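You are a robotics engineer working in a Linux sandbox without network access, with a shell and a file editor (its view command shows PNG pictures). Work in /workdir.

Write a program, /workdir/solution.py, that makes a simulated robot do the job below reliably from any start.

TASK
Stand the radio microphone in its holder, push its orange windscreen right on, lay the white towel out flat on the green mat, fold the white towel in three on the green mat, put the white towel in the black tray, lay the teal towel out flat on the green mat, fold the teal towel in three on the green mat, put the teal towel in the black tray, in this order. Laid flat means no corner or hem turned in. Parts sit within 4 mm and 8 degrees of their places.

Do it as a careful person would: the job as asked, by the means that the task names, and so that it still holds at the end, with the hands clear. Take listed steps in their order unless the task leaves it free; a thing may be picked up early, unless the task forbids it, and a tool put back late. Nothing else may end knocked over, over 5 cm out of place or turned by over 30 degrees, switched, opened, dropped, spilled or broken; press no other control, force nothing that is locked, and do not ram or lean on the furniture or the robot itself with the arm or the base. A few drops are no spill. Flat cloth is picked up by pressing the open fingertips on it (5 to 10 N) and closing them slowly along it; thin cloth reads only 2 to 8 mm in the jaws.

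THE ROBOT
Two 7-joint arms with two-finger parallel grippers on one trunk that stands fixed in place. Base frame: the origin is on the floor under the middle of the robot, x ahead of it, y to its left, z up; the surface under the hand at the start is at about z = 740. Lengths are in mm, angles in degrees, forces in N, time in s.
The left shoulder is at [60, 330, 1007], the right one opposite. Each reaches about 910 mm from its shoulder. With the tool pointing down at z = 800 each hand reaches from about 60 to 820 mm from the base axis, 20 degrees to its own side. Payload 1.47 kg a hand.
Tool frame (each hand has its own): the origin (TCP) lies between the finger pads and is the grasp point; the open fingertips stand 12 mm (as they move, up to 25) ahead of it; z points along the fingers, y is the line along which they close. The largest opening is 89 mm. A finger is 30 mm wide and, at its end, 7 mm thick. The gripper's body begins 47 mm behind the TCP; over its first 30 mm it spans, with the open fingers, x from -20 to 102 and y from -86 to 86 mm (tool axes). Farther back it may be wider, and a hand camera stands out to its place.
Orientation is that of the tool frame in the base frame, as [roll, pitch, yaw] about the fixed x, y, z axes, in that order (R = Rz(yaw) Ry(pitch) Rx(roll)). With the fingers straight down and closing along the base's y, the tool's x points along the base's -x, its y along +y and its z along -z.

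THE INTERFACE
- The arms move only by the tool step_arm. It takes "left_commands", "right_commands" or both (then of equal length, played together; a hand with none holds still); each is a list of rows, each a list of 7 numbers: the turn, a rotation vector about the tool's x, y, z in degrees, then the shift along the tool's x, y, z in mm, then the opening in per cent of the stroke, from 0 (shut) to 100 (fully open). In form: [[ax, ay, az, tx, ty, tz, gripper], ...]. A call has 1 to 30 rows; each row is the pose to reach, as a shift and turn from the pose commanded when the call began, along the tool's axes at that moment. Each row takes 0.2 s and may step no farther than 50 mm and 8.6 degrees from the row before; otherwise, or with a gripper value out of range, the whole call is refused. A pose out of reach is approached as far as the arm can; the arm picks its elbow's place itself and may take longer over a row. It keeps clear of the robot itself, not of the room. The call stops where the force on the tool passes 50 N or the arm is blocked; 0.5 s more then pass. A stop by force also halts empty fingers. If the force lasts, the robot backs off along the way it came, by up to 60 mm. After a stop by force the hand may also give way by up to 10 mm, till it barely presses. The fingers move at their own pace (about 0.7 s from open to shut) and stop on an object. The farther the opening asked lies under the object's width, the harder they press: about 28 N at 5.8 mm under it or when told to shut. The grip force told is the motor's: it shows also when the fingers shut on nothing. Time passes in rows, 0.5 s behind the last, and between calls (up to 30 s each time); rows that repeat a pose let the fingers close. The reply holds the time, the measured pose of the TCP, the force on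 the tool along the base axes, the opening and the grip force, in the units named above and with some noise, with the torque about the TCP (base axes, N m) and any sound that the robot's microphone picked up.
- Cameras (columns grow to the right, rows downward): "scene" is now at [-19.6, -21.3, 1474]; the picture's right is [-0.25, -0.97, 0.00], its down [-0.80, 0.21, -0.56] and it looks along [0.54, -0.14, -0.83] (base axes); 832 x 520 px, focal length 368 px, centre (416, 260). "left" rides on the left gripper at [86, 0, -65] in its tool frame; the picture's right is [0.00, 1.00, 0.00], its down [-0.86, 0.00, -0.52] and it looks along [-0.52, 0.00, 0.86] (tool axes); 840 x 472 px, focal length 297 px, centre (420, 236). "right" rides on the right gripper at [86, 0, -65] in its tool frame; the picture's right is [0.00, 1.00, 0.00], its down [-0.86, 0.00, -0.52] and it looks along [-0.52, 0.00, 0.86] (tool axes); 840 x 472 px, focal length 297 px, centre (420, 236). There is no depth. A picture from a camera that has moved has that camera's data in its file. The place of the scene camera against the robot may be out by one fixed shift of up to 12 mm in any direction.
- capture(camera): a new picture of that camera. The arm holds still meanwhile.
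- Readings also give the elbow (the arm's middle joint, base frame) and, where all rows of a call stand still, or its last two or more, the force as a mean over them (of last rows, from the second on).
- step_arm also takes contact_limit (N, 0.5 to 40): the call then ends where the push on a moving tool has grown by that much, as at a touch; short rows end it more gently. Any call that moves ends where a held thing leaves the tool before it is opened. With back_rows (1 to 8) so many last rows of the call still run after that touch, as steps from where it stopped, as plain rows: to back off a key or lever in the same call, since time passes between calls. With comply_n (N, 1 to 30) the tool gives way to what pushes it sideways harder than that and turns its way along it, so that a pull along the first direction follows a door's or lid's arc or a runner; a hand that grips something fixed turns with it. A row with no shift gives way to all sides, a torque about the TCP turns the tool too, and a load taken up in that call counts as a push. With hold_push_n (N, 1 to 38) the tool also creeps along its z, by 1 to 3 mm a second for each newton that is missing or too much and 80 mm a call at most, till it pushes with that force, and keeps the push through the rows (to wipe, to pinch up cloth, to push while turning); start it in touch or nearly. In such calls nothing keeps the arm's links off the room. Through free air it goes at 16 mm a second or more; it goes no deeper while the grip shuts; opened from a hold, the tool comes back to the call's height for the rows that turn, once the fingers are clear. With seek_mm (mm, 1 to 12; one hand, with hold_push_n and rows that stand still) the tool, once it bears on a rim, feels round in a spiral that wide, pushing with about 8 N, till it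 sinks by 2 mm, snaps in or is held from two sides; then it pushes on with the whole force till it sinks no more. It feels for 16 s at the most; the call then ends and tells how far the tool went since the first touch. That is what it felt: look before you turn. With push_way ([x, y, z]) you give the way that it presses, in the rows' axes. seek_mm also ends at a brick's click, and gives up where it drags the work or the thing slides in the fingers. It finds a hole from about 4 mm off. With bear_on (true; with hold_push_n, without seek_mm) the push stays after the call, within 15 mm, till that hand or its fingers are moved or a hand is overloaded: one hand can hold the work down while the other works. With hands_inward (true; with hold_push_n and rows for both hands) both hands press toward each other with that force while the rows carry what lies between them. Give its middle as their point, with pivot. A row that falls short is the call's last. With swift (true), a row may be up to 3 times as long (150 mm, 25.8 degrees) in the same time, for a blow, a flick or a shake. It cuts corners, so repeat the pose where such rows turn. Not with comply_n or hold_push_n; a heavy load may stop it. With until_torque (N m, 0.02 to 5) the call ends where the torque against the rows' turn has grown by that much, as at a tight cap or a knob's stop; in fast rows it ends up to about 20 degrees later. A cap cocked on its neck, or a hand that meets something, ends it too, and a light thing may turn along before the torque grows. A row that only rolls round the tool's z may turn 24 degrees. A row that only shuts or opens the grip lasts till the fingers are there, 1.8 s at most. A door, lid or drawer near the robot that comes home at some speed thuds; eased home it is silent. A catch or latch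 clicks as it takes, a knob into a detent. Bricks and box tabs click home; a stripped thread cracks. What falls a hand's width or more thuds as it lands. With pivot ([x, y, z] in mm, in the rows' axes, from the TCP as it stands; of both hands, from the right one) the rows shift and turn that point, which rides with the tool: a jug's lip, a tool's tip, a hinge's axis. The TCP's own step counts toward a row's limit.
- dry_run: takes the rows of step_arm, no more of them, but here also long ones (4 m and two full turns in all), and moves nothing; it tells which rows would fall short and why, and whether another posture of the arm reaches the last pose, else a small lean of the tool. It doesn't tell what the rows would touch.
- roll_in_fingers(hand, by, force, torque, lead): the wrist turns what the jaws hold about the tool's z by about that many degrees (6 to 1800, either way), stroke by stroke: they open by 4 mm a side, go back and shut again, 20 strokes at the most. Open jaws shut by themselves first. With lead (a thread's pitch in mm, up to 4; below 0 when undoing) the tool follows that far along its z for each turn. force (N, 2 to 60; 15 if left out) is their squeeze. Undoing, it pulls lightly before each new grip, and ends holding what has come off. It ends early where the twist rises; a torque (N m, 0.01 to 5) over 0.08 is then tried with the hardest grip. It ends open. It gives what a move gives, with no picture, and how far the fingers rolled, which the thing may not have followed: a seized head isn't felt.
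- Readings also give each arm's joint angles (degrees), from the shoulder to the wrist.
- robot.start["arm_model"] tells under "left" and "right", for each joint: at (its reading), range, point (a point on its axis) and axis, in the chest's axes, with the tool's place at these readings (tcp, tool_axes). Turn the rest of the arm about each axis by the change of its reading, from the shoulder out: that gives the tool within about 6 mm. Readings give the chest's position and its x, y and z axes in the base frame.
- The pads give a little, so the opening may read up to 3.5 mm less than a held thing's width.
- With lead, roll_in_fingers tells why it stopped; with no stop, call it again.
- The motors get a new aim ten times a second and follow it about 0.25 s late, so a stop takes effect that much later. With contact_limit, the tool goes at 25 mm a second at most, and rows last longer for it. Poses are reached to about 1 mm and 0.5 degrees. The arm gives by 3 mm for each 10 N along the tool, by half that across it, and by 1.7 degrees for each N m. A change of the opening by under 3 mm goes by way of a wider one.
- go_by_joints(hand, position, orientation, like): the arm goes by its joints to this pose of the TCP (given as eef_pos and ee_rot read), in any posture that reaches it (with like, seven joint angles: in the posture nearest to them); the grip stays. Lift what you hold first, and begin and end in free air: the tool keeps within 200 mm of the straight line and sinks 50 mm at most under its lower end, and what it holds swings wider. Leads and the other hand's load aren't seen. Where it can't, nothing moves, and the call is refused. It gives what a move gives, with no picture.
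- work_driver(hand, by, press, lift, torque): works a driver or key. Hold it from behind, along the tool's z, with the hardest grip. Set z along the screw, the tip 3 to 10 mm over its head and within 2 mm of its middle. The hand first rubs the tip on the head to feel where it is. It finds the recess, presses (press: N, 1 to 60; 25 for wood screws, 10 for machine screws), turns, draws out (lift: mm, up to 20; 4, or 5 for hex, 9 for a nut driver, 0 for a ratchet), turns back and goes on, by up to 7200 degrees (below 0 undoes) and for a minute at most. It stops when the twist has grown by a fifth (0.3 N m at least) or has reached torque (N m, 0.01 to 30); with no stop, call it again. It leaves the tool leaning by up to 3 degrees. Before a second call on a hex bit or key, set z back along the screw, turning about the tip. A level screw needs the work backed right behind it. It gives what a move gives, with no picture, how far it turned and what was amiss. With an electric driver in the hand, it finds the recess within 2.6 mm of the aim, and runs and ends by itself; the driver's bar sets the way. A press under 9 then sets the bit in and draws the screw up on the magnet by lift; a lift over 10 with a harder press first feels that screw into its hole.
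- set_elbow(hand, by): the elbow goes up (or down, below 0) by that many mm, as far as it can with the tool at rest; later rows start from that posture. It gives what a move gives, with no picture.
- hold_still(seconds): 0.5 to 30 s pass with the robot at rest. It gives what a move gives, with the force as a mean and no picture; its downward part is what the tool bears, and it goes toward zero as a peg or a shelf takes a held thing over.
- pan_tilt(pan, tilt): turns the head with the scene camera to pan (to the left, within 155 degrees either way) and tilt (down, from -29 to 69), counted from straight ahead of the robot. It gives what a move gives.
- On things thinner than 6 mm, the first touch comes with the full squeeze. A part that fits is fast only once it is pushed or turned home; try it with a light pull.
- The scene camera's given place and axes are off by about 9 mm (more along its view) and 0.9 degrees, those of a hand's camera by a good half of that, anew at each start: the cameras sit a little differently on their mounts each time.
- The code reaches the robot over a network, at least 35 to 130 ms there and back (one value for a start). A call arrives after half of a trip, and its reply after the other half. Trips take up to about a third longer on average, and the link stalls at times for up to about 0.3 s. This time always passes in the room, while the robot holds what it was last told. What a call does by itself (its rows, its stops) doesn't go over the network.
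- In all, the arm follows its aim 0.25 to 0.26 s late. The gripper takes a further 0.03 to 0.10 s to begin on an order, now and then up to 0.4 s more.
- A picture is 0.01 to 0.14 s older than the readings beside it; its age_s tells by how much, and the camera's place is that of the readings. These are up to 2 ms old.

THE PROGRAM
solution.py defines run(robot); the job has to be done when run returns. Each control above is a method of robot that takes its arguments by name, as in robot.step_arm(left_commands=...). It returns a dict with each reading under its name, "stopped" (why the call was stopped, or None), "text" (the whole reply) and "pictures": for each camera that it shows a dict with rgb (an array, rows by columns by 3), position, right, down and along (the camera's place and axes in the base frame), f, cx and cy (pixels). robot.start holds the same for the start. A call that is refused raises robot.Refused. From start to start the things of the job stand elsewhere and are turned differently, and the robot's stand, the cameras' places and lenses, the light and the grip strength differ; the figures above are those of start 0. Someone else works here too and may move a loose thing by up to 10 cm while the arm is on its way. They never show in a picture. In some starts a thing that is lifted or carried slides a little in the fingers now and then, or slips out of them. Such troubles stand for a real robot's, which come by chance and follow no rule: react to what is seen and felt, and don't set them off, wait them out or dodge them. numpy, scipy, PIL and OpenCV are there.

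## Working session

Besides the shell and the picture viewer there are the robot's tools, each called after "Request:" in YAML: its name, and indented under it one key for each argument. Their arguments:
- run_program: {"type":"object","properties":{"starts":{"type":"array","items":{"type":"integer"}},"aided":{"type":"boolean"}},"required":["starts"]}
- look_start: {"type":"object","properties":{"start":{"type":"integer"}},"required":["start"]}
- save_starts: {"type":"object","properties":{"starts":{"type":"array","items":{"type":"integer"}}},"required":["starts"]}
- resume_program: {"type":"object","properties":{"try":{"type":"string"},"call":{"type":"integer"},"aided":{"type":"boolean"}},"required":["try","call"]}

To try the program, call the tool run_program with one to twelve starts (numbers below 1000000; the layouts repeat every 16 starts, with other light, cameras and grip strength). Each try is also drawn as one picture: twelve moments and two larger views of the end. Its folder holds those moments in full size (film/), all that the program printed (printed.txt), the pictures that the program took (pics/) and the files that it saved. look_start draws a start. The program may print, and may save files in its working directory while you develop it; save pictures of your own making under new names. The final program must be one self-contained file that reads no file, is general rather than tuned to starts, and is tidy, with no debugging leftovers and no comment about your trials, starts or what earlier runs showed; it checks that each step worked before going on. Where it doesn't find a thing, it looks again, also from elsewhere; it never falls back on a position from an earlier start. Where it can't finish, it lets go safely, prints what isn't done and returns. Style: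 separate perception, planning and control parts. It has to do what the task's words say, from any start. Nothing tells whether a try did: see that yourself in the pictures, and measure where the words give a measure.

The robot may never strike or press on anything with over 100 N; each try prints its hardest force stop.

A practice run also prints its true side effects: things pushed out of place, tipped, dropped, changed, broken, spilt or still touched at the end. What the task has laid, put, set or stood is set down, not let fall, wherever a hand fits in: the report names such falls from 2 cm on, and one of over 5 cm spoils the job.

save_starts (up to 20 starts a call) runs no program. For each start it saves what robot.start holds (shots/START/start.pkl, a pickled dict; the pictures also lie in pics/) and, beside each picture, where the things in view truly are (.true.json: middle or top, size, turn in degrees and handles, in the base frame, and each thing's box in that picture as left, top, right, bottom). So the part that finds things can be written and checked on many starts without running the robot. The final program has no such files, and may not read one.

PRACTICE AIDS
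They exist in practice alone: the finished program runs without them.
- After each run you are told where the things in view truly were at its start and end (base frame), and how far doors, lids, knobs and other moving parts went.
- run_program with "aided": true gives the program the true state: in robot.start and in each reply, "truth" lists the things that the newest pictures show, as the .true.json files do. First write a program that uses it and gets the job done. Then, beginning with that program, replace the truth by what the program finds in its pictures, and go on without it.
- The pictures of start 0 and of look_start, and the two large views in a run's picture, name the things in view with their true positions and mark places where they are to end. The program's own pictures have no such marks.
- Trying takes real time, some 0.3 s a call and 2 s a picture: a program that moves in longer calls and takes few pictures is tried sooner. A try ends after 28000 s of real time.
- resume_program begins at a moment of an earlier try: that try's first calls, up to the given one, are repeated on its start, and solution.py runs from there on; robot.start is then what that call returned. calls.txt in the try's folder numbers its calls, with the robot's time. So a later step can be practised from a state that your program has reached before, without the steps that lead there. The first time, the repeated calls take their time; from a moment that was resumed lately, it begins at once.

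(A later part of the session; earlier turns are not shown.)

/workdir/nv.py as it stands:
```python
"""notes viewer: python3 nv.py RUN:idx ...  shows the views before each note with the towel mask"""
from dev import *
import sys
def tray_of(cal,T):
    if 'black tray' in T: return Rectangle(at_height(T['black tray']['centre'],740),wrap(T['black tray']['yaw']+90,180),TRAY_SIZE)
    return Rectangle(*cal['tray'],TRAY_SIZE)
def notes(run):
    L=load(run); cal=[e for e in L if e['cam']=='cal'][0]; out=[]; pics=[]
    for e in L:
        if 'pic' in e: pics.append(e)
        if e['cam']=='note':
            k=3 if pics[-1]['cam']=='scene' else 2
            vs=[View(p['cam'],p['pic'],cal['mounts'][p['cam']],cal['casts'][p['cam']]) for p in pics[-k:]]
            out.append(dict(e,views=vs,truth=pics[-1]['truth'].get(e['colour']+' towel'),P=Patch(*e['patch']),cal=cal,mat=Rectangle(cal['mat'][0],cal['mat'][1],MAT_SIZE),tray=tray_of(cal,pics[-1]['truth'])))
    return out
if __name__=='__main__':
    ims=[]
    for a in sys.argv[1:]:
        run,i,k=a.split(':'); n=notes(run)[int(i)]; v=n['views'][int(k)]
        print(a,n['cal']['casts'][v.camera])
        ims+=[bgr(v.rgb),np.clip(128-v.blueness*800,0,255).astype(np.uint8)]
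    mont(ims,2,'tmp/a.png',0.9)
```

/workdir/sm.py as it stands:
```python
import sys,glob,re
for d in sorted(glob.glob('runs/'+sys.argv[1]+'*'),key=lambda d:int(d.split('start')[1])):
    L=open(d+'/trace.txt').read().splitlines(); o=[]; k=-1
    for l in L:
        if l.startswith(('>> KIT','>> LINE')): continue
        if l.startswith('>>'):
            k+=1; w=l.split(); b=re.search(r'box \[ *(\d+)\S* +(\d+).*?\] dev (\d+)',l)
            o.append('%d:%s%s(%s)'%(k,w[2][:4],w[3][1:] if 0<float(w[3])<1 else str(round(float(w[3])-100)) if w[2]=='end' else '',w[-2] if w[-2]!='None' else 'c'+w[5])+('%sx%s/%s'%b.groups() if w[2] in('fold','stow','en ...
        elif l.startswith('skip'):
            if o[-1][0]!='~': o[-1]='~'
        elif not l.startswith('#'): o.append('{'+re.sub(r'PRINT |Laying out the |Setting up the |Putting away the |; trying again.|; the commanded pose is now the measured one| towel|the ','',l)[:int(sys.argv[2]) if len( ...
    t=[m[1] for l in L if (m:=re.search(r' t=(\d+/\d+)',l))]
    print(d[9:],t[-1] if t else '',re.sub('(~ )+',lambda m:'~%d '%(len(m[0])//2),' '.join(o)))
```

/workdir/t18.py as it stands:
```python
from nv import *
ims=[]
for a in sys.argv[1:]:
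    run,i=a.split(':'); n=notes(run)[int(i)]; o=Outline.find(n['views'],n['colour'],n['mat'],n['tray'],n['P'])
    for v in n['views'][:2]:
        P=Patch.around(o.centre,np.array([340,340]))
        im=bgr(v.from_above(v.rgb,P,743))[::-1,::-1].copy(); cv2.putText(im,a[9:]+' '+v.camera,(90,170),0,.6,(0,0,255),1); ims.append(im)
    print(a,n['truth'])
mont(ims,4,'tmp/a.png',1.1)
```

Request:
run_program:
  starts: [37,48,50,51,54,56,57,58,59,60,62,63]
  aided: true

```text
start 37: the program ran to its end; ended at 639 s after 366 calls; force stops 0; side effects: none; picture: runs/015_start37/film.png
truly, at the start (base frame, mm): microphone holder middle [738.0, -189.0, 775.0], turned -77.0 degrees; radio microphone middle [666.0, -117.0, 764.0], turned 166.0 degrees; foam windscreen middle [811.0, -82.0, 773.0], turned 159.0 degrees; white towel middle [400.0, -492.0, 763.0], its own corners [[481.0, -483.0, 767.0], [395.0, -467.0, 743.0], [450.0, -424.0, 766.0], [379.0, -630.0, 745.0]], 25% lying open; green mat top [425.0, -70.0, 740.0], turned 90.0 degrees; stage tray top [373.0, 439.0, 744.0], turned -106.0 degrees; teal towel middle [341.0, -711.0, 756.0], its own corners [[434.0, -751.0, 743.0], [360.0, -692.0, 742.0], [182.0, -614.0, 743.0], [330.0, -859.0, 743.0]], 47% lying open; vocal board middle [704.0, -127.0, 747.0], turned -104.0 degrees
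truly, at the end (base frame, mm): microphone holder middle [738.0, -189.0, 775.0], turned -77.0 degrees; radio microphone middle [738.0, -190.0, 858.0], turned 16.0 degrees; foam windscreen middle [738.0, -190.0, 941.0], turned 177.0 degrees; white towel middle [425.0, 422.0, 754.0], its own corners [[421.0, 573.0, 764.0], [350.0, 293.0, 768.0], [429.0, 274.0, 754.0], [496.0, 555.0, 752.0]], 33% lying open; green mat top [425.0, -70.0, 740.0], turned 90.0 degrees; stage tray top [373.0, 439.0, 744.0], turned -106.0 degrees; teal towel middle [320.0, 453.0, 756.0], its own corners [[313.0, 607.0, 762.0], [249.0, 325.0, 777.0], [260.0, 321.0, 767.0], [339.0, 591.0, 761.0]], 31% lying open

start 48: the program ran to its end; ended at 523 s after 320 calls; force stops 0; side effects: none; picture: runs/015_start48/film.png
truly, at the start (base frame, mm): microphone holder middle [769.0, -274.0, 775.0], turned 33.0 degrees; radio microphone middle [673.0, -231.0, 764.0], turned -163.0 degrees; foam windscreen middle [780.0, -15.0, 768.0], turned -12.0 degrees; white towel middle [321.0, -567.0, 760.0], its own corners [[411.0, -574.0, 754.0], [320.0, -543.0, 742.0], [364.0, -501.0, 759.0], [254.0, -696.0, 749.0]], 26% lying open; green mat top [425.0, -170.0, 740.0], turned 90.0 degrees; stage tray top [327.0, 257.0, 744.0], turned -89.0 degrees; teal towel middle [305.0, -814.0, 755.0], its own corners [[398.0, -858.0, 743.0], [323.0, -796.0, 742.0], [163.0, -715.0, 715.0], [284.0, -960.0, 743.0]], 47% lying open; black tray middle [327.0, 257.0, 752.0], turned -89.0 degrees
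truly, at the end (base frame, mm): microphone holder middle [769.0, -274.0, 775.0], turned 33.0 degrees; radio microphone middle [770.0, -274.0, 858.0], turned 1.0 degrees; foam windscreen middle [770.0, -274.0, 941.0], turned -32.0 degrees; white towel middle [384.0, 260.0, 754.0], its own corners [[347.0, 114.0, 767.0], [341.0, 406.0, 769.0], [419.0, 403.0, 752.0], [426.0, 117.0, 755.0]], 33% lying open; green mat top [425.0, -170.0, 740.0], turned 90.0 degrees; stage tray top [327.0, 257.0, 744.0], turned -89.0 degrees; teal towel middle [273.0, 262.0, 754.0], its own corners [[310.0, 407.0, 755.0], [235.0, 407.0, 768.0], [240.0, 117.0, 762.0], [313.0, 117.0, 755.0]], 35% lying open; black tray middle [327.0, 257.0, 752.0], turned -89.0 degrees

start 50: the program ran to its end; ended at 611 s after 372 calls; force stops 0; side effects: none; picture: runs/015_start50/film.png
truly, at the start (base frame, mm): microphone holder middle [736.0, -153.0, 775.0], turned -86.0 degrees; radio microphone middle [666.0, -120.0, 764.0], turned 180.0 degrees; foam windscreen middle [830.0, -15.0, 765.0], turned -49.0 degrees; white towel middle [418.0, -517.0, 762.0], its own corners [[500.0, -508.0, 769.0], [415.0, -479.0, 742.0], [475.0, -439.0, 743.0], [370.0, -658.0, 750.0]], 26% lying open; green mat top [425.0, -120.0, 740.0], turned 90.0 degrees; stage tray top [384.0, 380.0, 744.0], turned -95.0 degrees; teal towel middle [309.0, -751.0, 754.0], its own corners [[393.0, -809.0, 743.0], [322.0, -743.0, 742.0], [168.0, -621.0, 739.0], [265.0, -895.0, 743.0]], 48% lying open; black tray middle [384.0, 380.0, 752.0], turned -95.0 degrees; vocal board middle [705.0, -120.0, 747.0], turned -90.0 degrees
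truly, at the end (base frame, mm): microphone holder middle [736.0, -153.0, 775.0], turned -86.0 degrees; radio microphone middle [737.0, -153.0, 858.0], turned 11.0 degrees; foam windscreen middle [737.0, -153.0, 941.0], turned -59.0 degrees; white towel middle [437.0, 378.0, 754.0], its own corners [[393.0, 238.0, 766.0], [472.0, 234.0, 757.0], [479.0, 520.0, 750.0], [402.0, 528.0, 760.0]], 34% lying open; green mat top [425.0, -120.0, 740.0], turned 90.0 degrees; stage tray top [384.0, 380.0, 744.0], turned -95.0 degrees; teal towel middle [334.0, 385.0, 755.0], its own corners [[378.0, 526.0, 756.0], [311.0, 535.0, 767.0], [279.0, 252.0, 764.0], [347.0, 250.0, 764.0]], 34% lying open; black tray middle [384.0, 380.0, 752.0], turned -95.0 degrees

start 51: the program ran to its end; ended at 620 s after 364 calls; force stops 0; side effects: none; picture: runs/015_start51/film.png
truly, at the start (base frame, mm): microphone holder middle [764.0, -246.0, 773.0], turned -169.0 degrees; radio microphone middle [666.0, -120.0, 764.0], turned 180.0 degrees; foam windscreen middle [769.0, -47.0, 777.0], turned 125.0 degrees; white towel middle [401.0, -515.0, 763.0], its own corners [[483.0, -507.0, 767.0], [397.0, -489.0, 743.0], [451.0, -446.0, 766.0], [372.0, -652.0, 744.0]], 25% lying open; green mat top [425.0, -120.0, 740.0], turned 90.0 degrees; stage tray top [333.0, 337.0, 744.0], turned -89.0 degrees; teal towel middle [410.0, -824.0, 755.0], its own corners [[500.0, -862.0, 743.0], [427.0, -801.0, 743.0], [253.0, -723.0, 743.0], [401.0, -947.0, 774.0]], 45% lying open; black tray middle [333.0, 337.0, 752.0], turned -89.0 degrees; vocal board middle [705.0, -120.0, 747.0], turned -90.0 degrees
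truly, at the end (base frame, mm): microphone holder middle [763.0, -280.0, 766.0], turned -173.0 degrees; radio microphone middle [763.0, -280.0, 849.0], turned 1.0 degrees; foam windscreen middle [763.0, -280.0, 932.0], turned 108.0 degrees; white towel middle [387.0, 344.0, 754.0], its own corners [[441.0, 206.0, 756.0], [414.0, 490.0, 761.0], [334.0, 486.0, 766.0], [359.0, 195.0, 766.0]], 33% lying open; green mat top [425.0, -120.0, 740.0], turned 90.0 degrees; stage tray top [333.0, 337.0, 744.0], turned -89.0 degrees; teal towel middle [280.0, 338.0, 754.0], its own corners [[328.0, 192.0, 754.0], [311.0, 490.0, 756.0], [231.0, 481.0, 766.0], [258.0, 187.0, 768.0]], 36% lying open; black tray middle [333.0, 337.0, 752.0], turned -89.0 degrees

start 54: the program ran to its end; ended at 506 s after 310 calls; force stops 0; side effects: none; picture: runs/015_start54/film.png
truly, at the start (base frame, mm): microphone holder middle [754.0, -240.0, 775.0], turned -63.0 degrees; radio microphone middle [663.0, -122.0, 764.0], turned 177.0 degrees; foam windscreen middle [738.0, -16.0, 777.0], turned -113.0 degrees; white towel middle [307.0, -515.0, 762.0], its own corners [[413.0, -521.0, 764.0], [316.0, -483.0, 742.0], [370.0, -459.0, 758.0], [222.0, -644.0, 743.0]], 28% lying open; green mat top [425.0, -120.0, 740.0], turned 90.0 degrees; stage tray top [355.0, 379.0, 744.0], turned -88.0 degrees; teal towel middle [459.0, -804.0, 755.0], its own corners [[551.0, -833.0, 743.0], [472.0, -782.0, 743.0], [288.0, -739.0, 743.0], [471.0, -947.0, 753.0]], 46% lying open; black tray middle [355.0, 379.0, 752.0], turned -88.0 degrees; vocal board middle [702.0, -124.0, 747.0], turned -93.0 degrees
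truly, at the end (base frame, mm): microphone holder middle [745.0, -213.0, 775.0], turned -64.0 degrees; radio microphone middle [744.0, -214.0, 858.0], turned 7.0 degrees; foam windscreen middle [744.0, -214.0, 941.0], turned -127.0 degrees; white towel middle [408.0, 383.0, 754.0], its own corners [[355.0, 525.0, 765.0], [377.0, 237.0, 769.0], [449.0, 245.0, 763.0], [437.0, 533.0, 753.0]], 33% lying open; green mat top [425.0, -120.0, 740.0], turned 90.0 degrees; stage tray top [355.0, 379.0, 744.0], turned -88.0 degrees; teal towel middle [302.0, 380.0, 754.0], its own corners [[354.0, 243.0, 761.0], [324.0, 531.0, 751.0], [253.0, 520.0, 764.0], [286.0, 233.0, 765.0]], 35% lying open

start 56: the program ran to its end; ended at 804 s after 451 calls; force stops 0; side effects: none; picture: runs/015_start56/film.png
truly, at the start (base frame, mm): microphone holder middle [790.0, -213.0, 775.0], turned 111.0 degrees; radio microphone middle [670.0, -121.0, 764.0], turned -174.0 degrees; foam windscreen middle [725.0, -41.0, 777.0], turned -150.0 degrees; white towel middle [311.0, -509.0, 763.0], its own corners [[390.0, -497.0, 765.0], [307.0, -475.0, 742.0], [359.0, -436.0, 743.0], [272.0, -649.0, 747.0]], 25% lying open; green mat top [425.0, -120.0, 740.0], turned 90.0 degrees; stage tray top [333.0, 338.0, 744.0], turned -87.0 degrees; teal towel middle [358.0, -801.0, 756.0], its own corners [[458.0, -824.0, 743.0], [373.0, -776.0, 743.0], [222.0, -684.0, 746.0], [397.0, -887.0, 754.0]], 37% lying open; black tray middle [333.0, 338.0, 752.0], turned -87.0 degrees
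truly, at the end (base frame, mm): microphone holder middle [773.0, -206.0, 775.0], turned 108.0 degrees; radio microphone middle [772.0, -207.0, 858.0], turned 10.0 degrees; foam windscreen middle [772.0, -207.0, 941.0], turned -164.0 degrees; white towel middle [388.0, 344.0, 753.0], its own corners [[438.0, 204.0, 753.0], [414.0, 488.0, 764.0], [330.0, 486.0, 761.0], [355.0, 197.0, 771.0]], 35% lying open; green mat top [425.0, -120.0, 740.0], turned 90.0 degrees; stage tray top [333.0, 338.0, 744.0], turned -87.0 degrees; teal towel middle [281.0, 333.0, 753.0], its own corners [[309.0, 482.0, 753.0], [318.0, 189.0, 766.0], [239.0, 186.0, 765.0], [223.0, 478.0, 768.0]], 36% lying open; black tray middle [333.0, 338.0, 752.0], turned -87.0 degrees

start 57: the program ran to its end; ended at 670 s after 402 calls; force stops 0; side effects: none; picture: runs/015_start57/film.png
truly, at the start (base frame, mm): microphone holder middle [732.0, -182.0, 774.0], turned -90.0 degrees; radio microphone middle [663.0, -63.0, 764.0], turned -180.0 degrees; foam windscreen middle [842.0, -123.0, 768.0], turned 10.0 degrees; white towel middle [318.0, -477.0, 763.0], its own corners [[409.0, -521.0, 766.0], [324.0, -448.0, 742.0], [384.0, -419.0, 747.0], [253.0, -605.0, 745.0]], 27% lying open; green mat top [425.0, -70.0, 740.0], turned 90.0 degrees; stage tray top [335.0, 373.0, 744.0], turned -89.0 degrees; teal towel middle [449.0, -779.0, 757.0], its own corners [[549.0, -793.0, 743.0], [460.0, -753.0, 743.0], [304.0, -670.0, 753.0], [509.0, -858.0, 757.0]], 33% lying open; black tray middle [335.0, 373.0, 752.0], turned -89.0 degrees; vocal board middle [702.0, -62.0, 747.0], turned -90.0 degrees
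truly, at the end (base frame, mm): microphone holder middle [749.0, -147.0, 775.0], turned -95.0 degrees; radio microphone middle [749.0, -147.0, 858.0], turned 11.0 degrees; foam windscreen middle [749.0, -147.0, 941.0], turned 9.0 degrees; white towel middle [387.0, 375.0, 754.0], its own corners [[355.0, 229.0, 769.0], [344.0, 521.0, 768.0], [423.0, 522.0, 753.0], [430.0, 232.0, 756.0]], 34% lying open; green mat top [425.0, -70.0, 740.0], turned 90.0 degrees; stage tray top [335.0, 373.0, 744.0], turned -89.0 degrees; teal towel middle [279.0, 372.0, 753.0], its own corners [[239.0, 220.0, 763.0], [222.0, 513.0, 760.0], [315.0, 517.0, 755.0], [326.0, 230.0, 758.0]], 36% lying open; black tray middle [335.0, 373.0, 752.0], turned -89.0 degrees

start 58: the program ran to its end; ended at 615 s after 361 calls; force stops 0; side effects: none; picture: runs/015_start58/film.png
truly, at the start (base frame, mm): microphone holder middle [749.0, -230.0, 773.0], turned 97.0 degrees; radio microphone middle [673.0, -89.0, 764.0], turned 170.0 degrees; foam windscreen middle [822.0, 53.0, 768.0], turned -152.0 degrees; white towel middle [340.0, -496.0, 762.0], its own corners [[443.0, -500.0, 746.0], [344.0, -468.0, 742.0], [383.0, -442.0, 750.0], [278.0, -623.0, 746.0]], 27% lying open; green mat top [425.0, -120.0, 740.0], turned 90.0 degrees; stage tray top [332.0, 360.0, 744.0], turned -91.0 degrees; teal towel middle [361.0, -809.0, 756.0], its own corners [[454.0, -850.0, 743.0], [372.0, -794.0, 742.0], [200.0, -714.0, 743.0], [354.0, -947.0, 759.0]], 47% lying open; vocal board middle [712.0, -96.0, 747.0], turned -100.0 degrees; black tray middle [332.0, 360.0, 752.0], turned -91.0 degrees
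truly, at the end (base frame, mm): microphone holder middle [739.0, -268.0, 766.0], turned 97.0 degrees; radio microphone middle [739.0, -268.0, 849.0], turned 2.0 degrees; foam windscreen middle [739.0, -268.0, 932.0], turned -162.0 degrees; white towel middle [387.0, 361.0, 754.0], its own corners [[353.0, 216.0, 773.0], [344.0, 506.0, 768.0], [424.0, 505.0, 755.0], [429.0, 218.0, 760.0]], 33% lying open; green mat top [425.0, -120.0, 740.0], turned 90.0 degrees; stage tray top [332.0, 360.0, 744.0], turned -91.0 degrees; teal towel middle [280.0, 360.0, 754.0], its own corners [[237.0, 508.0, 766.0], [317.0, 504.0, 756.0], [318.0, 216.0, 764.0], [244.0, 217.0, 777.0]], 34% lying open

start 59: the program ran to its end; ended at 616 s after 382 calls; force stops 0; side effects: none; picture: runs/015_start59/film.png
truly, at the start (base frame, mm): microphone holder middle [769.0, -202.0, 772.0], turned 137.0 degrees; radio microphone middle [664.0, -80.0, 764.0], turned -172.0 degrees; foam windscreen middle [757.0, 13.0, 777.0], turned -51.0 degrees; white towel middle [428.0, -420.0, 763.0], its own corners [[509.0, -411.0, 772.0], [422.0, -394.0, 743.0], [475.0, -349.0, 765.0], [406.0, -561.0, 744.0]], 26% lying open; green mat top [425.0, -20.0, 740.0], turned 90.0 degrees; stage tray top [437.0, 494.0, 744.0], turned -82.0 degrees; teal towel middle [369.0, -673.0, 755.0], its own corners [[464.0, -702.0, 743.0], [385.0, -650.0, 743.0], [200.0, -598.0, 743.0], [377.0, -820.0, 743.0]], 47% lying open; black tray middle [437.0, 494.0, 752.0], turned -82.0 degrees
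truly, at the end (base frame, mm): microphone holder middle [777.0, -224.0, 766.0], turned 137.0 degrees; radio microphone middle [777.0, -224.0, 849.0], turned 5.0 degrees; foam windscreen middle [777.0, -224.0, 932.0], turned -69.0 degrees; white towel middle [495.0, 497.0, 754.0], its own corners [[472.0, 353.0, 769.0], [445.0, 640.0, 774.0], [514.0, 645.0, 753.0], [546.0, 354.0, 754.0]], 33% lying open; green mat top [425.0, -20.0, 740.0], turned 90.0 degrees; stage tray top [437.0, 494.0, 744.0], turned -82.0 degrees; teal towel middle [380.0, 487.0, 754.0], its own corners [[366.0, 339.0, 767.0], [322.0, 623.0, 768.0], [399.0, 636.0, 755.0], [429.0, 357.0, 753.0]], 35% lying open

start 60: the program ran to its end; ended at 690 s after 411 calls; force stops 0; side effects: none; picture: runs/015_start60/film.png
truly, at the start (base frame, mm): microphone holder middle [737.0, -137.0, 774.0], turned 97.0 degrees; radio microphone middle [657.0, -18.0, 764.0], turned -177.0 degrees; foam windscreen middle [869.0, -26.0, 768.0], turned 103.0 degrees; white towel middle [342.0, -405.0, 764.0], its own corners [[441.0, -429.0, 747.0], [344.0, -376.0, 742.0], [403.0, -354.0, 760.0], [277.0, -535.0, 746.0]], 26% lying open; green mat top [425.0, -20.0, 740.0], turned 90.0 degrees; stage tray top [415.0, 493.0, 744.0], turned -87.0 degrees; teal towel middle [389.0, -743.0, 757.0], its own corners [[490.0, -763.0, 743.0], [407.0, -715.0, 743.0], [252.0, -635.0, 752.0], [391.0, -847.0, 790.0]], 39% lying open; blue t-shirt middle [795.0, -514.0, 800.0], its own corners (two of the hem, then the upper outer ends) [[705.0, -489.0, 746.0], [752.0, -505.0, 745.0], [689.0, -536.0, 760.0], [722.0, -553.0, 745.0]], the middle of its top edge [828.0, -533.0, 842.0], 9%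 lying open
truly, at the end (base frame, mm): microphone holder middle [744.0, -175.0, 766.0], turned 89.0 degrees; radio microphone middle [744.0, -174.0, 849.0], turned 9.0 degrees; foam windscreen middle [744.0, -174.0, 932.0], turned 91.0 degrees; white towel middle [470.0, 494.0, 754.0], its own corners [[421.0, 636.0, 777.0], [498.0, 641.0, 758.0], [517.0, 352.0, 755.0], [434.0, 346.0, 761.0]], 34% lying open; green mat top [425.0, -20.0, 740.0], turned 90.0 degrees; stage tray top [415.0, 493.0, 744.0], turned -87.0 degrees; teal towel middle [359.0, 496.0, 753.0], its own corners [[336.0, 348.0, 757.0], [314.0, 635.0, 767.0], [389.0, 642.0, 754.0], [409.0, 358.0, 753.0]], 35% lying open

start 62: the program ran to its end; ended at 658 s after 399 calls; force stops 0; side effects: none; picture: runs/015_start62/film.png
truly, at the start (base frame, mm): microphone holder middle [762.0, -209.0, 775.0], turned 68.0 degrees; radio microphone middle [653.0, -129.0, 764.0], turned -175.0 degrees; foam windscreen middle [848.0, -103.0, 768.0], turned 142.0 degrees; white towel middle [417.0, -500.0, 763.0], its own corners [[522.0, -518.0, 759.0], [412.0, -475.0, 742.0], [467.0, -426.0, 770.0], [401.0, -642.0, 745.0]], 27% lying open; green mat top [425.0, -120.0, 740.0], turned 90.0 degrees; stage tray top [448.0, 395.0, 744.0], turned -91.0 degrees; teal towel middle [425.0, -779.0, 756.0], its own corners [[509.0, -817.0, 743.0], [428.0, -770.0, 742.0], [291.0, -714.0, 743.0], [427.0, -918.0, 743.0]], 41% lying open; vocal board middle [692.0, -126.0, 747.0], turned -85.0 degrees; black tray middle [448.0, 395.0, 752.0], turned -91.0 degrees
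truly, at the end (base frame, mm): microphone holder middle [746.0, -201.0, 775.0], turned 68.0 degrees; radio microphone middle [746.0, -200.0, 858.0], turned 9.0 degrees; foam windscreen middle [746.0, -200.0, 941.0], turned 131.0 degrees; white towel middle [506.0, 391.0, 753.0], its own corners [[461.0, 246.0, 768.0], [466.0, 537.0, 765.0], [537.0, 540.0, 753.0], [543.0, 245.0, 756.0]], 36% lying open; green mat top [425.0, -120.0, 740.0], turned 90.0 degrees; stage tray top [448.0, 395.0, 744.0], turned -91.0 degrees; teal towel middle [395.0, 397.0, 754.0], its own corners [[344.0, 255.0, 769.0], [427.0, 257.0, 765.0], [432.0, 543.0, 751.0], [347.0, 537.0, 779.0]], 35% lying open; black tray middle [448.0, 395.0, 752.0], turned -91.0 degrees

start 63: the program ran to its end; ended at 674 s after 404 calls; force stops 0; side effects: none; picture: runs/015_start63/film.png
truly, at the start (base frame, mm): microphone holder middle [747.0, -134.0, 775.0], turned -104.0 degrees; radio microphone middle [652.0, -73.0, 764.0], turned 174.0 degrees; foam windscreen middle [784.0, 42.0, 773.0], turned 105.0 degrees; white towel middle [401.0, -469.0, 763.0], its own corners [[504.0, -487.0, 753.0], [396.0, -443.0, 743.0], [448.0, -399.0, 767.0], [375.0, -607.0, 747.0]], 27% lying open; green mat top [425.0, -70.0, 740.0], turned 90.0 degrees; stage tray top [396.0, 433.0, 744.0], turned -103.0 degrees; teal towel middle [334.0, -786.0, 756.0], its own corners [[429.0, -827.0, 743.0], [347.0, -773.0, 742.0], [175.0, -691.0, 743.0], [326.0, -897.0, 773.0]], 45% lying open; vocal board middle [691.0, -77.0, 747.0], turned -96.0 degrees; black tray middle [396.0, 433.0, 752.0], turned -103.0 degrees
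truly, at the end (base frame, mm): microphone holder middle [731.0, -132.0, 775.0], turned -104.0 degrees; radio microphone middle [731.0, -132.0, 858.0], turned 18.0 degrees; foam windscreen middle [731.0, -132.0, 941.0], turned 91.0 degrees; white towel middle [448.0, 422.0, 754.0], its own corners [[383.0, 287.0, 769.0], [436.0, 572.0, 766.0], [515.0, 555.0, 754.0], [460.0, 272.0, 758.0]], 33% lying open; green mat top [425.0, -70.0, 740.0], turned 90.0 degrees; stage tray top [396.0, 433.0, 744.0], turned -103.0 degrees; teal towel middle [344.0, 444.0, 754.0], its own corners [[346.0, 596.0, 765.0], [284.0, 310.0, 765.0], [353.0, 293.0, 752.0], [410.0, 573.0, 762.0]], 36% lying open
```

```bash
cd /workdir; python3 sm.py 015 50 | sed -E 's/[0-9]+:(two|hang|skew|fold|stow|end)/\1/g'
```

```text
start37 639/2195 hang.17(0.25) two.84(0.48) two.79(0.47) two(0.67) fold(1.0)298x299/7 fold(0.67)196x298/4 stow(0.34)96x298/4 end17(0.33)94x293/7 ~2 hang.16(0.47) two.52(0.53) two(0.97) fold(1.0)298x298/4 fold(0.63)180x296/5 stow(0.32)83x295/6 end15(0.31)89x300/4 end16(0.33)95x294/4 {The job is done.}
start48 523/1823 ~1 hang.13(0.26) two.25(0.46) two(0.65) fold(1.0)298x298/4 fold(0.68)195x299/3 stow(0.33)96x297/5 end16(0.33)97x296/4 ~2 hang.13(0.47) ~2 two.60(0.51) two(0.88) fold(0.99)295x295/7 fold(0.67)192x297/6 stow(0.36)100x292/5 end7(0.35)102x296/5 end15(0.33)97x297/4 {The job is done.}
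start50 611/2147 hang.16(0.26) skew.22(0.45) two.46(0.5) two.90(0.52) fold(0.99)297x297/7 fold(0.67)194x296/5 stow(0.34)97x297/5 end15(0.34)98x294/7 ~2 hang.16(0.48) two.54(0.62) two.99(0.73) fold(1.0)296x297/7 fold(0.7)201x295/9 stow(0.35)98x289/10 end18(0.34)98x291/7 end14(0.34)98x295/6 {The job is done.}
start51 620/2063 hang.17(0.25) two(0.47) two.76(0.47) two.95(0.8) fold(1.0)297x297/5 fold(0.68)196x296/4 stow(0.33)92x297/4 end13(0.33)96x297/3 hang.19(0.45) skew.24(0.52) two.84(0.66) fold(0.98)293x295/7 fold(0.66)191x295/6 stow(0.36)99x291/3 end11(0.36)102x303/4 end12(0.33)97x299/3 {The job is done.}
start54 506/1568 hang.19(0.28) two.63(0.59) fold(1.0)296x296/5 fold(0.68)195x297/3 stow(0.33)92x294/5 end15(0.33)95x294/3 hang.20(0.46) two.83(0.49) fold(0.99)293x296/6 fold(0.67)192x294/4 stow(0.35)99x293/8 end2(0.35)102x294/7 end14(0.33)96x295/4 {The job is done.}
start56 804/3125 hang.17(0.25) two.52(0.47) two.68(0.45) hang.20(0.45) skew.50(0.44) two.85(0.57) two.88(0.86) fold(0.99)294x296/8 fold(0.7)207x297/7 stow(0.36)103x295/11 {traymoved} end10(0.35)101x296/5 hang.19(0.37) two.59(0.47) two.48(0.45) hang.19(0.49) two.85(0.51) fold(0.99)295x295/8 fold(0.7)207x295/9 stow(0.36)100x286/10 end12(0.36)103x302/6 end13(0.35)102x298/5 {The job is done.}
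start57 670/2314 hang.16(0.27) two.59(0.46) two.59(0.43) hang.20(0.44) two.62(0.45) two.98(0.62) fold(1.0)297x298/4 fold(0.67)195x298/3 stow(0.35)99x297/3 end16(0.34)99x297/4 hang.18(0.33) two.97(0.55) fold(0.98)293x295/6 fold(0.7)202x295/7 stow(0.35)95x290/10 end0(0.36)103x300/4 end18(0.34)99x298/4 {The job is done.}
start58 615/2093 hang.17(0.27) two.85(0.48) two(0.6) fold(0.99)293x298/6 fold(0.67)193x296/3 stow(0.34)95x297/6 end16(0.33)97x295/4 hang.19(0.47) ~2 hang.16(0.5) two.25(0.46) two.86(0.48) fold(0.98)295x294/5 fold(0.67)193x296/6 stow(0.35)92x294/16 end10(0.34)98x299/4 end15(0.33)98x297/4 {The job is done.}
start59 616/2087 hang.16(0.26) skew.36(0.49) ~1 two.71(0.54) two.90(0.76) fold(1.0)294x299/6 fold(0.66)194x297/3 stow(0.36)103x297/3 {traymoved} end10(0.33)97x296/7 hang.20(0.47) skew.31(0.46) {teal: right hand does not hold towel} skew.35(0.46) two(0.65) fold(1.0)296x295/5 fold(0.67)192x297/6 stow(0.36)97x295/4 end11(0.35)102x297/6 end10(0.33)97x297/6 {The job is done.}
start60 690/2359 hang.17(0.26) two.74(0.44) two.64(0.39) hang.19(0.41) skew.34(0.47) two.96(0.73) fold(0.99)293x297/7 fold(0.67)195x296/3 stow(0.33)93x295/6 end16(0.34)98x297/5 hang.19(0.39) two.82(0.58) fold(1.0)295x294/5 fold(0.67)190x295/9 stow(0.36)100x293/6 end12(0.35)102x294/7 end15(0.34)98x298/5 {The job is done.}
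start62 658/2292 {microphone: part has moved} hang.17(0.27) two.49(0.4) two(0.57) fold(1.0)297x297/4 fold(0.66)194x298/4 stow(0.34)96x295/5 end10(0.36)102x298/6 ~1 hang.18(0.41) skew.27(0.5) two.70(0.52) two(0.87) fold(1.0)296x298/5 fold(0.69)203x296/9 stow(0.35)95x294/9 end10(0.35)103x294/8 end12(0.36)103x298/6 {The job is done.}
start63 674/2216 hang.18(0.27) ~6 two.39(0.47) two.82(0.5) two.99(0.81) fold(1.0)298x297/8 fold(0.67)194x297/5 stow(0.34)94x296/6 end14(0.33)93x296/4 ~6 hang.10(0.45) hang.16(0.28) skew.36(0.53) two(0.71) fold(1.0)296x295/5 fold(0.66)190x295/6 stow(0.37)101x292/4 end11(0.36)104x299/6 end17(0.33)94x298/5 {The job is done.}
```

```bash
cd /workdir; grep -E "^>> teal (fold|stow|end)" runs/015_start37/trace.txt | cut -c1-200; python3 sm.py 015_start37 50; cat fs.py; python3 t18.py 015_start37:13 015_start37:14 015_start37:15 015_start37:16 >/dev/null
```

```text
>> teal fold 175.00 cov 0.99 box [298.2 298.2] dev 4 [[574, 128, 743], [577, -167, 743], [280, -172, 748], [280, 126, 743]] 1.0 749.0
>> teal fold 174.85 cov 0.60 box [180.8 296. ] dev 5 [[556, 133, 743], [563, -163, 743], [404, -166, 761], [414, 128, 755]] 0.63 770.0
>> teal stow 0.00 cov 0.28 box [ 83.2 295. ] dev 6 [[393, 135, 760], [397, -161, 768], [411, -163, 759], [426, 127, 755]] 0.32 768.0
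>> teal end 115.41 cov 0.30 box [ 89.1 300.3] dev 4 [[313, 607, 762], [249, 325, 777], [260, 321, 767], [339, 591, 761]] 0.31 777.0
start37 639/2195 0:hang.17(0.25) 1:two.84(0.48) 2:two.79(0.47) 3:two(0.67) 4:fold(1.0)298x299/7 5:fold(0.67)196x298/4 6:stow(0.34)96x298/4 7:end17(0.33)94x293/7 ~2 10:hang.16(0.47) 11:two.52(0.53) 12:two(0.97) 13:fold(1.0)298x298/4 14:fold(0.63)180x296/5 15:stow(0.32)83x295/6 16:end15(0.31)89x300/4 17:end16(0.33)95x294/4 {The job is done.}
from nv import *
import re
for d in sorted(glob.glob('runs/'+sys.argv[1]+'*'),key=lambda d:int(d.split('start')[1])):
    N=notes(d[5:]); var=re.findall(r'VAR (.*)',open(d+'/trace.txt').read())
    for a,b in zip(N,N[1:]):
        if b['kind']!='stow': continue
        s=''
        for n in (a,b):
            o=Outline.find(n['views'],n['colour'],n['mat'],n['tray'],n['P']); B=o.fitted_box(); C=np.array(n['truth']['own_corners']); x=B.to_local(C)[:,0]+B.size[0]/2
            if n is a: k=np.argsort(x)
            s+=' | w%3.0f in %s out %s z%s top %d'%(B.size[0],x[k[:2]].round().astype(int),x[k[2:]].round().astype(int),(C[k[:2] if n is a else k[2:],2]-740).astype(int),n['truth']['top_z']-740)
        print(d[14:].ljust(3),(var[b['colour']=='teal'] if var else '').ljust(5),s)
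```

View /workdir/tmp/a.png

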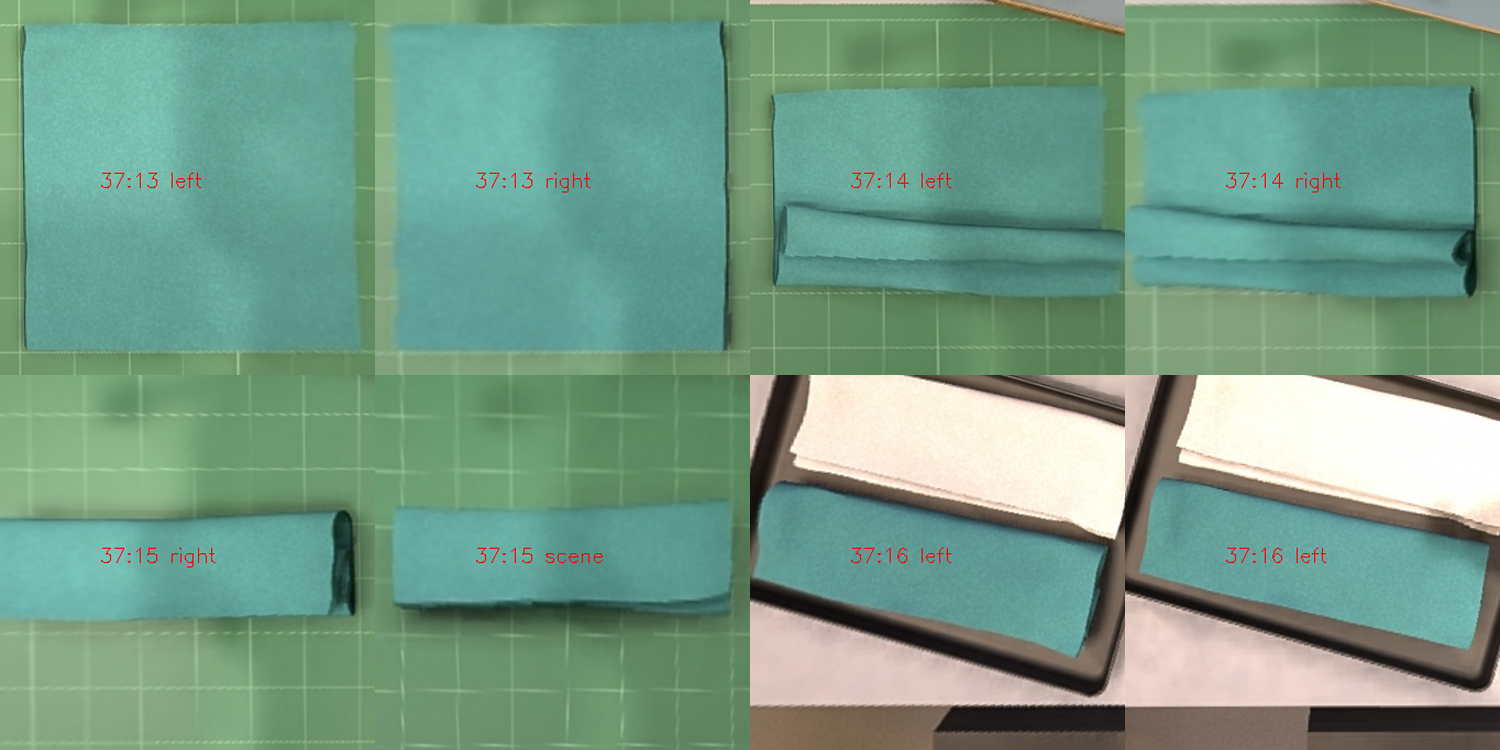

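```bash
cd /workdir; grep -A14 "^>> teal fold 175" runs/015_start37/trace.txt | sed -E 's/ q[-0-9,]+//g' | cut -c1-230; grep -A12 "^>> white fold 175" runs/015_start37/trace.txt | sed -E 's/ q[-0-9,]+//g' | cut -c1-230; (python3 fs.py 014 > tmp/o1.txt & python3 fs.py 015 > tmp/o2.txt; wait); cat tmp/o1.txt tmp/o2.txt
```

```text
>> teal fold 175.00 cov 0.99 box [298.2 298.2] dev 4 [[574, 128, 743], [577, -167, 743], [280, -172, 748], [280, 126, 743]] 1.0 749.0
#301 dry every row is in reach
#302 step11 t=523/1747  L [288.9, 107.1, 868.1] f[0.1, 0.2, 0.0] gap 34.1/0 R [292.4, -150.4, 870.1] f[-0.9, -0.2, 0.0] gap 33.9/0 
#303 step6 t=525/1751  L [288.0, 106.5, 772.6] f[-0.8, -0.1, 0.1] gap 34.1/0 R [292.4, -152.0, 772.0] f[0.0, 0.9, 0.6] gap 33.9/0 
#304 step2 t=526/1754 {'hold_push_n': 7} L [288.3, 106.5, 768.1] f[-0.3, 0.3, 1.7] gap 34.1/0 R [293.1, -151.9, 768.0] f[-0.1, -0.2, 1.6] gap 34.5/0 
#305 step2 t=527/1758 {'hold_push_n': 7} L [289.3, 106.0, 767.6] f[-0.3, 1.2, 5.0] gap 34.6/1 R [292.9, -151.6, 767.6] f[0.0, -1.6, 5.6] gap 34.5/0 
#306 step5 t=534/1795 {'hold_push_n': 7} L [289.4, 105.0, 768.9] f[-1.1, -1.5, 7.1] gap 8.0/10 R [294.7, -150.8, 768.2] f[0.8, 0.7, 6.8] gap 6.0/5 
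#307 step3 t=536/1802  L [287.1, 106.0, 780.9] f[-0.2, -2.5, -0.1] gap 4.8/3 R [292.9, -151.4, 779.8] f[0.5, 1.5, 0.8] gap 4.6/21 
#308 step11 t=538/1815  L [421.2, 109.4, 782.4] f[0.0, -3.6, 0.9] gap 4.8/3 R [422.2, -151.0, 781.9] f[-0.5, 2.3, -0.7] gap 4.6/20 
#309 step2 t=544/1838  L [421.4, 110.5, 781.1] f[-0.2, -0.2, 0.2] gap 30.1/0 R [422.4, -152.1, 781.8] f[0.0, 0.1, 0.1] gap 29.7/0 
#310 step4 t=546/1845  L [420.2, 109.1, 851.6] f[0.0, -0.1, 0.3] gap 30.1/0 R [422.5, -151.9, 851.1] f[0.5, 0.0, -1.0] gap 29.7/0 
#311 step10 t=548/1849  L [481.3, 180.8, 1103.8] f[-0.4, -0.6, 0.2] gap 88.6/0 R [479.4, -317.3, 1103.6] f[0.2, 0.3, -0.3] gap 88.6/0 
#312 hold t=550/1851 {'seconds': 0.5} L [481.0, 180.5, 1103.5] f[0.3, -0.1, 0.1] gap 88.6/0 R [479.3, -317.0, 1103.3] f[0.1, -0.3, 0.0] gap 88.6/0 
#313 capture left [96]
#314 capture right [97]
>> white fold 175.00 cov 1.00 box [298.  299.9] dev 7 [[578, 126, 744], [577, -166, 743], [281, -173, 744], [282, 124, 750]] 1.0 750.0
#184 dry every row is in reach
#185 step11 t=308/890  L [291.4, 105.2, 869.0] f[0.1, 0.1, 0.1] gap 34.2/0 R [292.0, -152.4, 870.7] f[-0.5, 1.2, 0.5] gap 33.5/0 
#186 step6 t=310/894  L [292.6, 105.2, 771.4] f[0.3, 0.5, -0.7] gap 34.2/0 R [292.4, -153.9, 771.7] f[-0.3, 1.4, -0.4] gap 33.5/0 
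#187 step2 t=311/897 {'hold_push_n': 7} L [294.2, 104.5, 767.4] f[0.1, 0.5, 2.9] gap 34.3/0 R [293.5, -153.5, 768.5] f[-0.1, -0.3, 1.7] gap 33.5/0 
#188 step2 t=312/902 {'hold_push_n': 7} L [294.6, 104.6, 767.0] f[0.4, 0.9, 6.1] gap 34.8/0 R [293.7, -153.1, 767.7] f[-0.1, -1.1, 5.3] gap 34.0/1 
#189 step5 t=320/943 {'hold_push_n': 7} L [295.4, 103.6, 768.4] f[1.1, 0.0, 7.0] gap 8.2/12 R [294.5, -152.1, 768.3] f[0.6, -0.4, 7.0] gap 5.9/3 
#190 step3 t=321/950  L [293.8, 105.0, 780.0] f[-0.2, -0.9, -0.7] gap 8.2/13 R [294.4, -153.5, 782.2] f[-0.4, 1.4, 0.0] gap 5.9/4 
#191 step11 t=324/965  L [423.8, 108.1, 779.3] f[-0.3, -2.8, 0.0] gap 8.2/13 R [423.0, -153.6, 782.6] f[-0.6, 2.6, 0.7] gap 5.9/4 
#192 step2 t=325/970  L [422.9, 108.6, 779.8] f[-0.1, -0.4, -0.1] gap 30.0/0 R [422.9, -154.3, 782.8] f[-0.2, 0.4, -0.1] gap 30.0/0 
#193 step4 t=326/975  L [421.9, 107.7, 849.6] f[0.6, -0.3, 0.1] gap 30.0/0 R [423.0, -155.4, 852.8] f[-0.5, 0.2, 1.0] gap 30.0/0 
#194 step10 t=329/979  L [481.2, 179.5, 1103.3] f[0.7, 0.8, 0.2] gap 88.7/0 R [481.9, -319.9, 1104.5] f[-0.6, -0.1, 0.1] gap 88.3/0 
#195 hold t=330/980 {'seconds': 0.5} L [481.1, 179.3, 1103.1] f[-0.2, -0.1, 0.2] gap 88.7/0 R [481.8, -319.7, 1104.3] f[0.3, -0.1, -0.1] gap 88.3/0 
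32         | w196 in [88 90] out [190 194] z[16 15] top 19 | w 98 in [84 84] out [14  9] z[31 27] top 31
32         | w204 in [77 86] out [198 206] z[14 18] top 21 | w 99 in [76 76] out [10  2] z[34 28] top 34
32         | w198 in [84 87] out [194 197] z[17  9] top 22 | w 96 in [79 87] out [14  2] z[37 25] top 37
33         | w194 in [92 93] out [188 192] z[15 13] top 19 | w103 in [90 90] out [20 16] z[24 23] top 24
33         | w188 in [87 98] out [181 187] z[17 11] top 20 | w 98 in [87 75] out [14 29] z[21 22] top 32
36         | w203 in [83 93] out [197 204] z[ 9 16] top 18 | w 96 in [87 77] out [ 2 -6] z[28 19] top 31
36         | w193 in [86 86] out [186 191] z[ 9 17] top 19 | w 95 in [83 82] out [18  4] z[35 26] top 35
36         | w193 in [84 88] out [188 191] z[24 13] top 24 | w 99 in [80 88] out [13 19] z[23 30] top 30
39         | w195 in [85 91] out [191 193] z[13 12] top 21 | w 95 in [85 84] out [10  4] z[27 31] top 31
39         | w192 in [84 90] out [189 192] z[10 14] top 20 | w 93 in [84 83] out [3 9] z[27 30] top 30
41         | w193 in [83 91] out [189 190] z[11 13] top 21 | w 92 in [85 76] out [3 6] z[28 28] top 33
41         | w198 in [76 86] out [191 199] z[16 18] top 20 | w 97 in [86 79] out [8 7] z[24 28] top 30
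42         | w195 in [88 89] out [191 195] z[18 15] top 20 | w 93 in [82 85] out [11 12] z[31 33] top 33
42         | w193 in [85 87] out [188 190] z[18 16] top 18 | w 94 in [72 79] out [7 6] z[21 31] top 31
43         | w197 in [85 87] out [194 194] z[18 15] top 21 | w 96 in [77 82] out [10 14] z[31 27] top 31
43         | w204 in [73 85] out [197 201] z[ 9 18] top 21 | w102 in [78 90] out [10  6] z[30 22] top 30
44         | w195 in [94 94] out [190 191] z[ 9 16] top 20 | w106 in [94 93] out [22 27] z[19 29] top 29
44         | w194 in [84 85] out [188 192] z[18  9] top 19 | w 91 in [71 81] out [9 0] z[35 29] top 35
45         | w194 in [92 93] out [188 193] z[8 9] top 21 | w105 in [92 91] out [20 20] z[21 28] top 28
45         | w193 in [83 85] out [187 191] z[18 17] top 19 | w 97 in [79 80] out [ 8 11] z[21 31] top 31
46         | w196 in [86 88] out [193 194] z[12 17] top 21 | w 94 in [84 76] out [6 8] z[29 31] top 31
46         | w192 in [85 89] out [184 189] z[13 14] top 19 | w 94 in [85 86] out [15  6] z[18 30] top 30
47         | w197 in [88 88] out [194 194] z[19 17] top 22 | w 93 in [76 83] out [ 9 10] z[34 32] top 34
47         | w192 in [88 94] out [189 190] z[14 14] top 18 | w 94 in [86 80] out [10  9] z[28 25] top 29
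37         | w196 in [87 91] out [194 194] z[11  9] top 20 | w 98 in [86 85] out [8 7] z[26 32] top 32
37         | w181 in [23 31] out [173 182] z[21 15] top 30 | w 84 in [13 28] out [-5 -1] z[20 28] top 28
48         | w196 in [88 88] out [190 194] z[10 15] top 21 | w 97 in [87 85] out [11  6] z[30 23] top 30
48         | w192 in [85 86] out [188 189] z[16 16] top 20 | w101 in [83 85] out [12 19] z[22 29] top 29
50         | w195 in [82 91] out [189 193] z[10 12] top 21 | w 98 in [86 85] out [12  7] z[24 26] top 30
50         | w202 in [73 91] out [192 202] z[17 19] top 19 | w 99 in [80 77] out [ 4 18] z[28 21] top 30
51         | w196 in [88 90] out [192 192] z[12 15] top 22 | w 94 in [84 79] out [4 4] z[23 29] top 30
51         | w192 in [86 92] out [189 191] z[ 9 17] top 18 | w100 in [86 89] out [10 21] z[25 27] top 28
54         | w195 in [81 90] out [192 193] z[19 11] top 20 | w 93 in [80 81] out [3 7] z[23 33] top 33
54         | w193 in [87 95] out [188 192] z[12 17] top 19 | w100 in [85 90] out [11 26] z[25 28] top 28
56         | w208 in [86 90] out [198 205] z[ 9 18] top 19 | w104 in [90 81] out [6 7] z[22 20] top 30
56         | w207 in [85 91] out [203 204] z[ 9 17] top 17 | w101 in [86 76] out [0 4] z[24 31] top 31
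57         | w196 in [86 90] out [191 194] z[14 16] top 20 | w 99 in [86 87] out [16  8] z[26 28] top 28
57         | w203 in [83 89] out [196 201] z[11 16] top 18 | w 95 in [87 80] out [ 3 -4] z[25 24] top 31
58         | w194 in [88 90] out [190 191] z[18 14] top 19 | w 95 in [77 84] out [8 7] z[29 24] top 32
58         | w193 in [82 87] out [191 191] z[20  9] top 20 | w 92 in [73 85] out [6 8] z[33 26] top 33
59         | w195 in [89 92] out [190 191] z[13 16] top 20 | w103 in [88 88] out [17 18] z[27 24] top 27
59         | w192 in [88 89] out [190 191] z[14 14] top 17 | w 99 in [87 87] out [11 10] z[25 21] top 25
60         | w195 in [83 88] out [191 193] z[17 17] top 19 | w 95 in [76 74] out [ 4 11] z[30 32] top 32
60         | w190 in [86 87] out [187 189] z[15 14] top 18 | w101 in [88 85] out [15 12] z[28 19] top 28
62         | w195 in [85 91] out [191 193] z[13 16] top 21 | w 97 in [84 82] out [12 13] z[30 21] top 31
62         | w204 in [82 94] out [198 203] z[ 9 15] top 18 | w 96 in [85 77] out [ 6 -3] z[34 27] top 34
63         | w194 in [88 90] out [187 193] z[17 13] top 19 | w 96 in [77 85] out [9 7] z[29 23] top 32
63         | w191 in [88 97] out [187 187] z[16 15] top 18 | w102 in [91 90] out [24 19] z[23 23] top 29
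```

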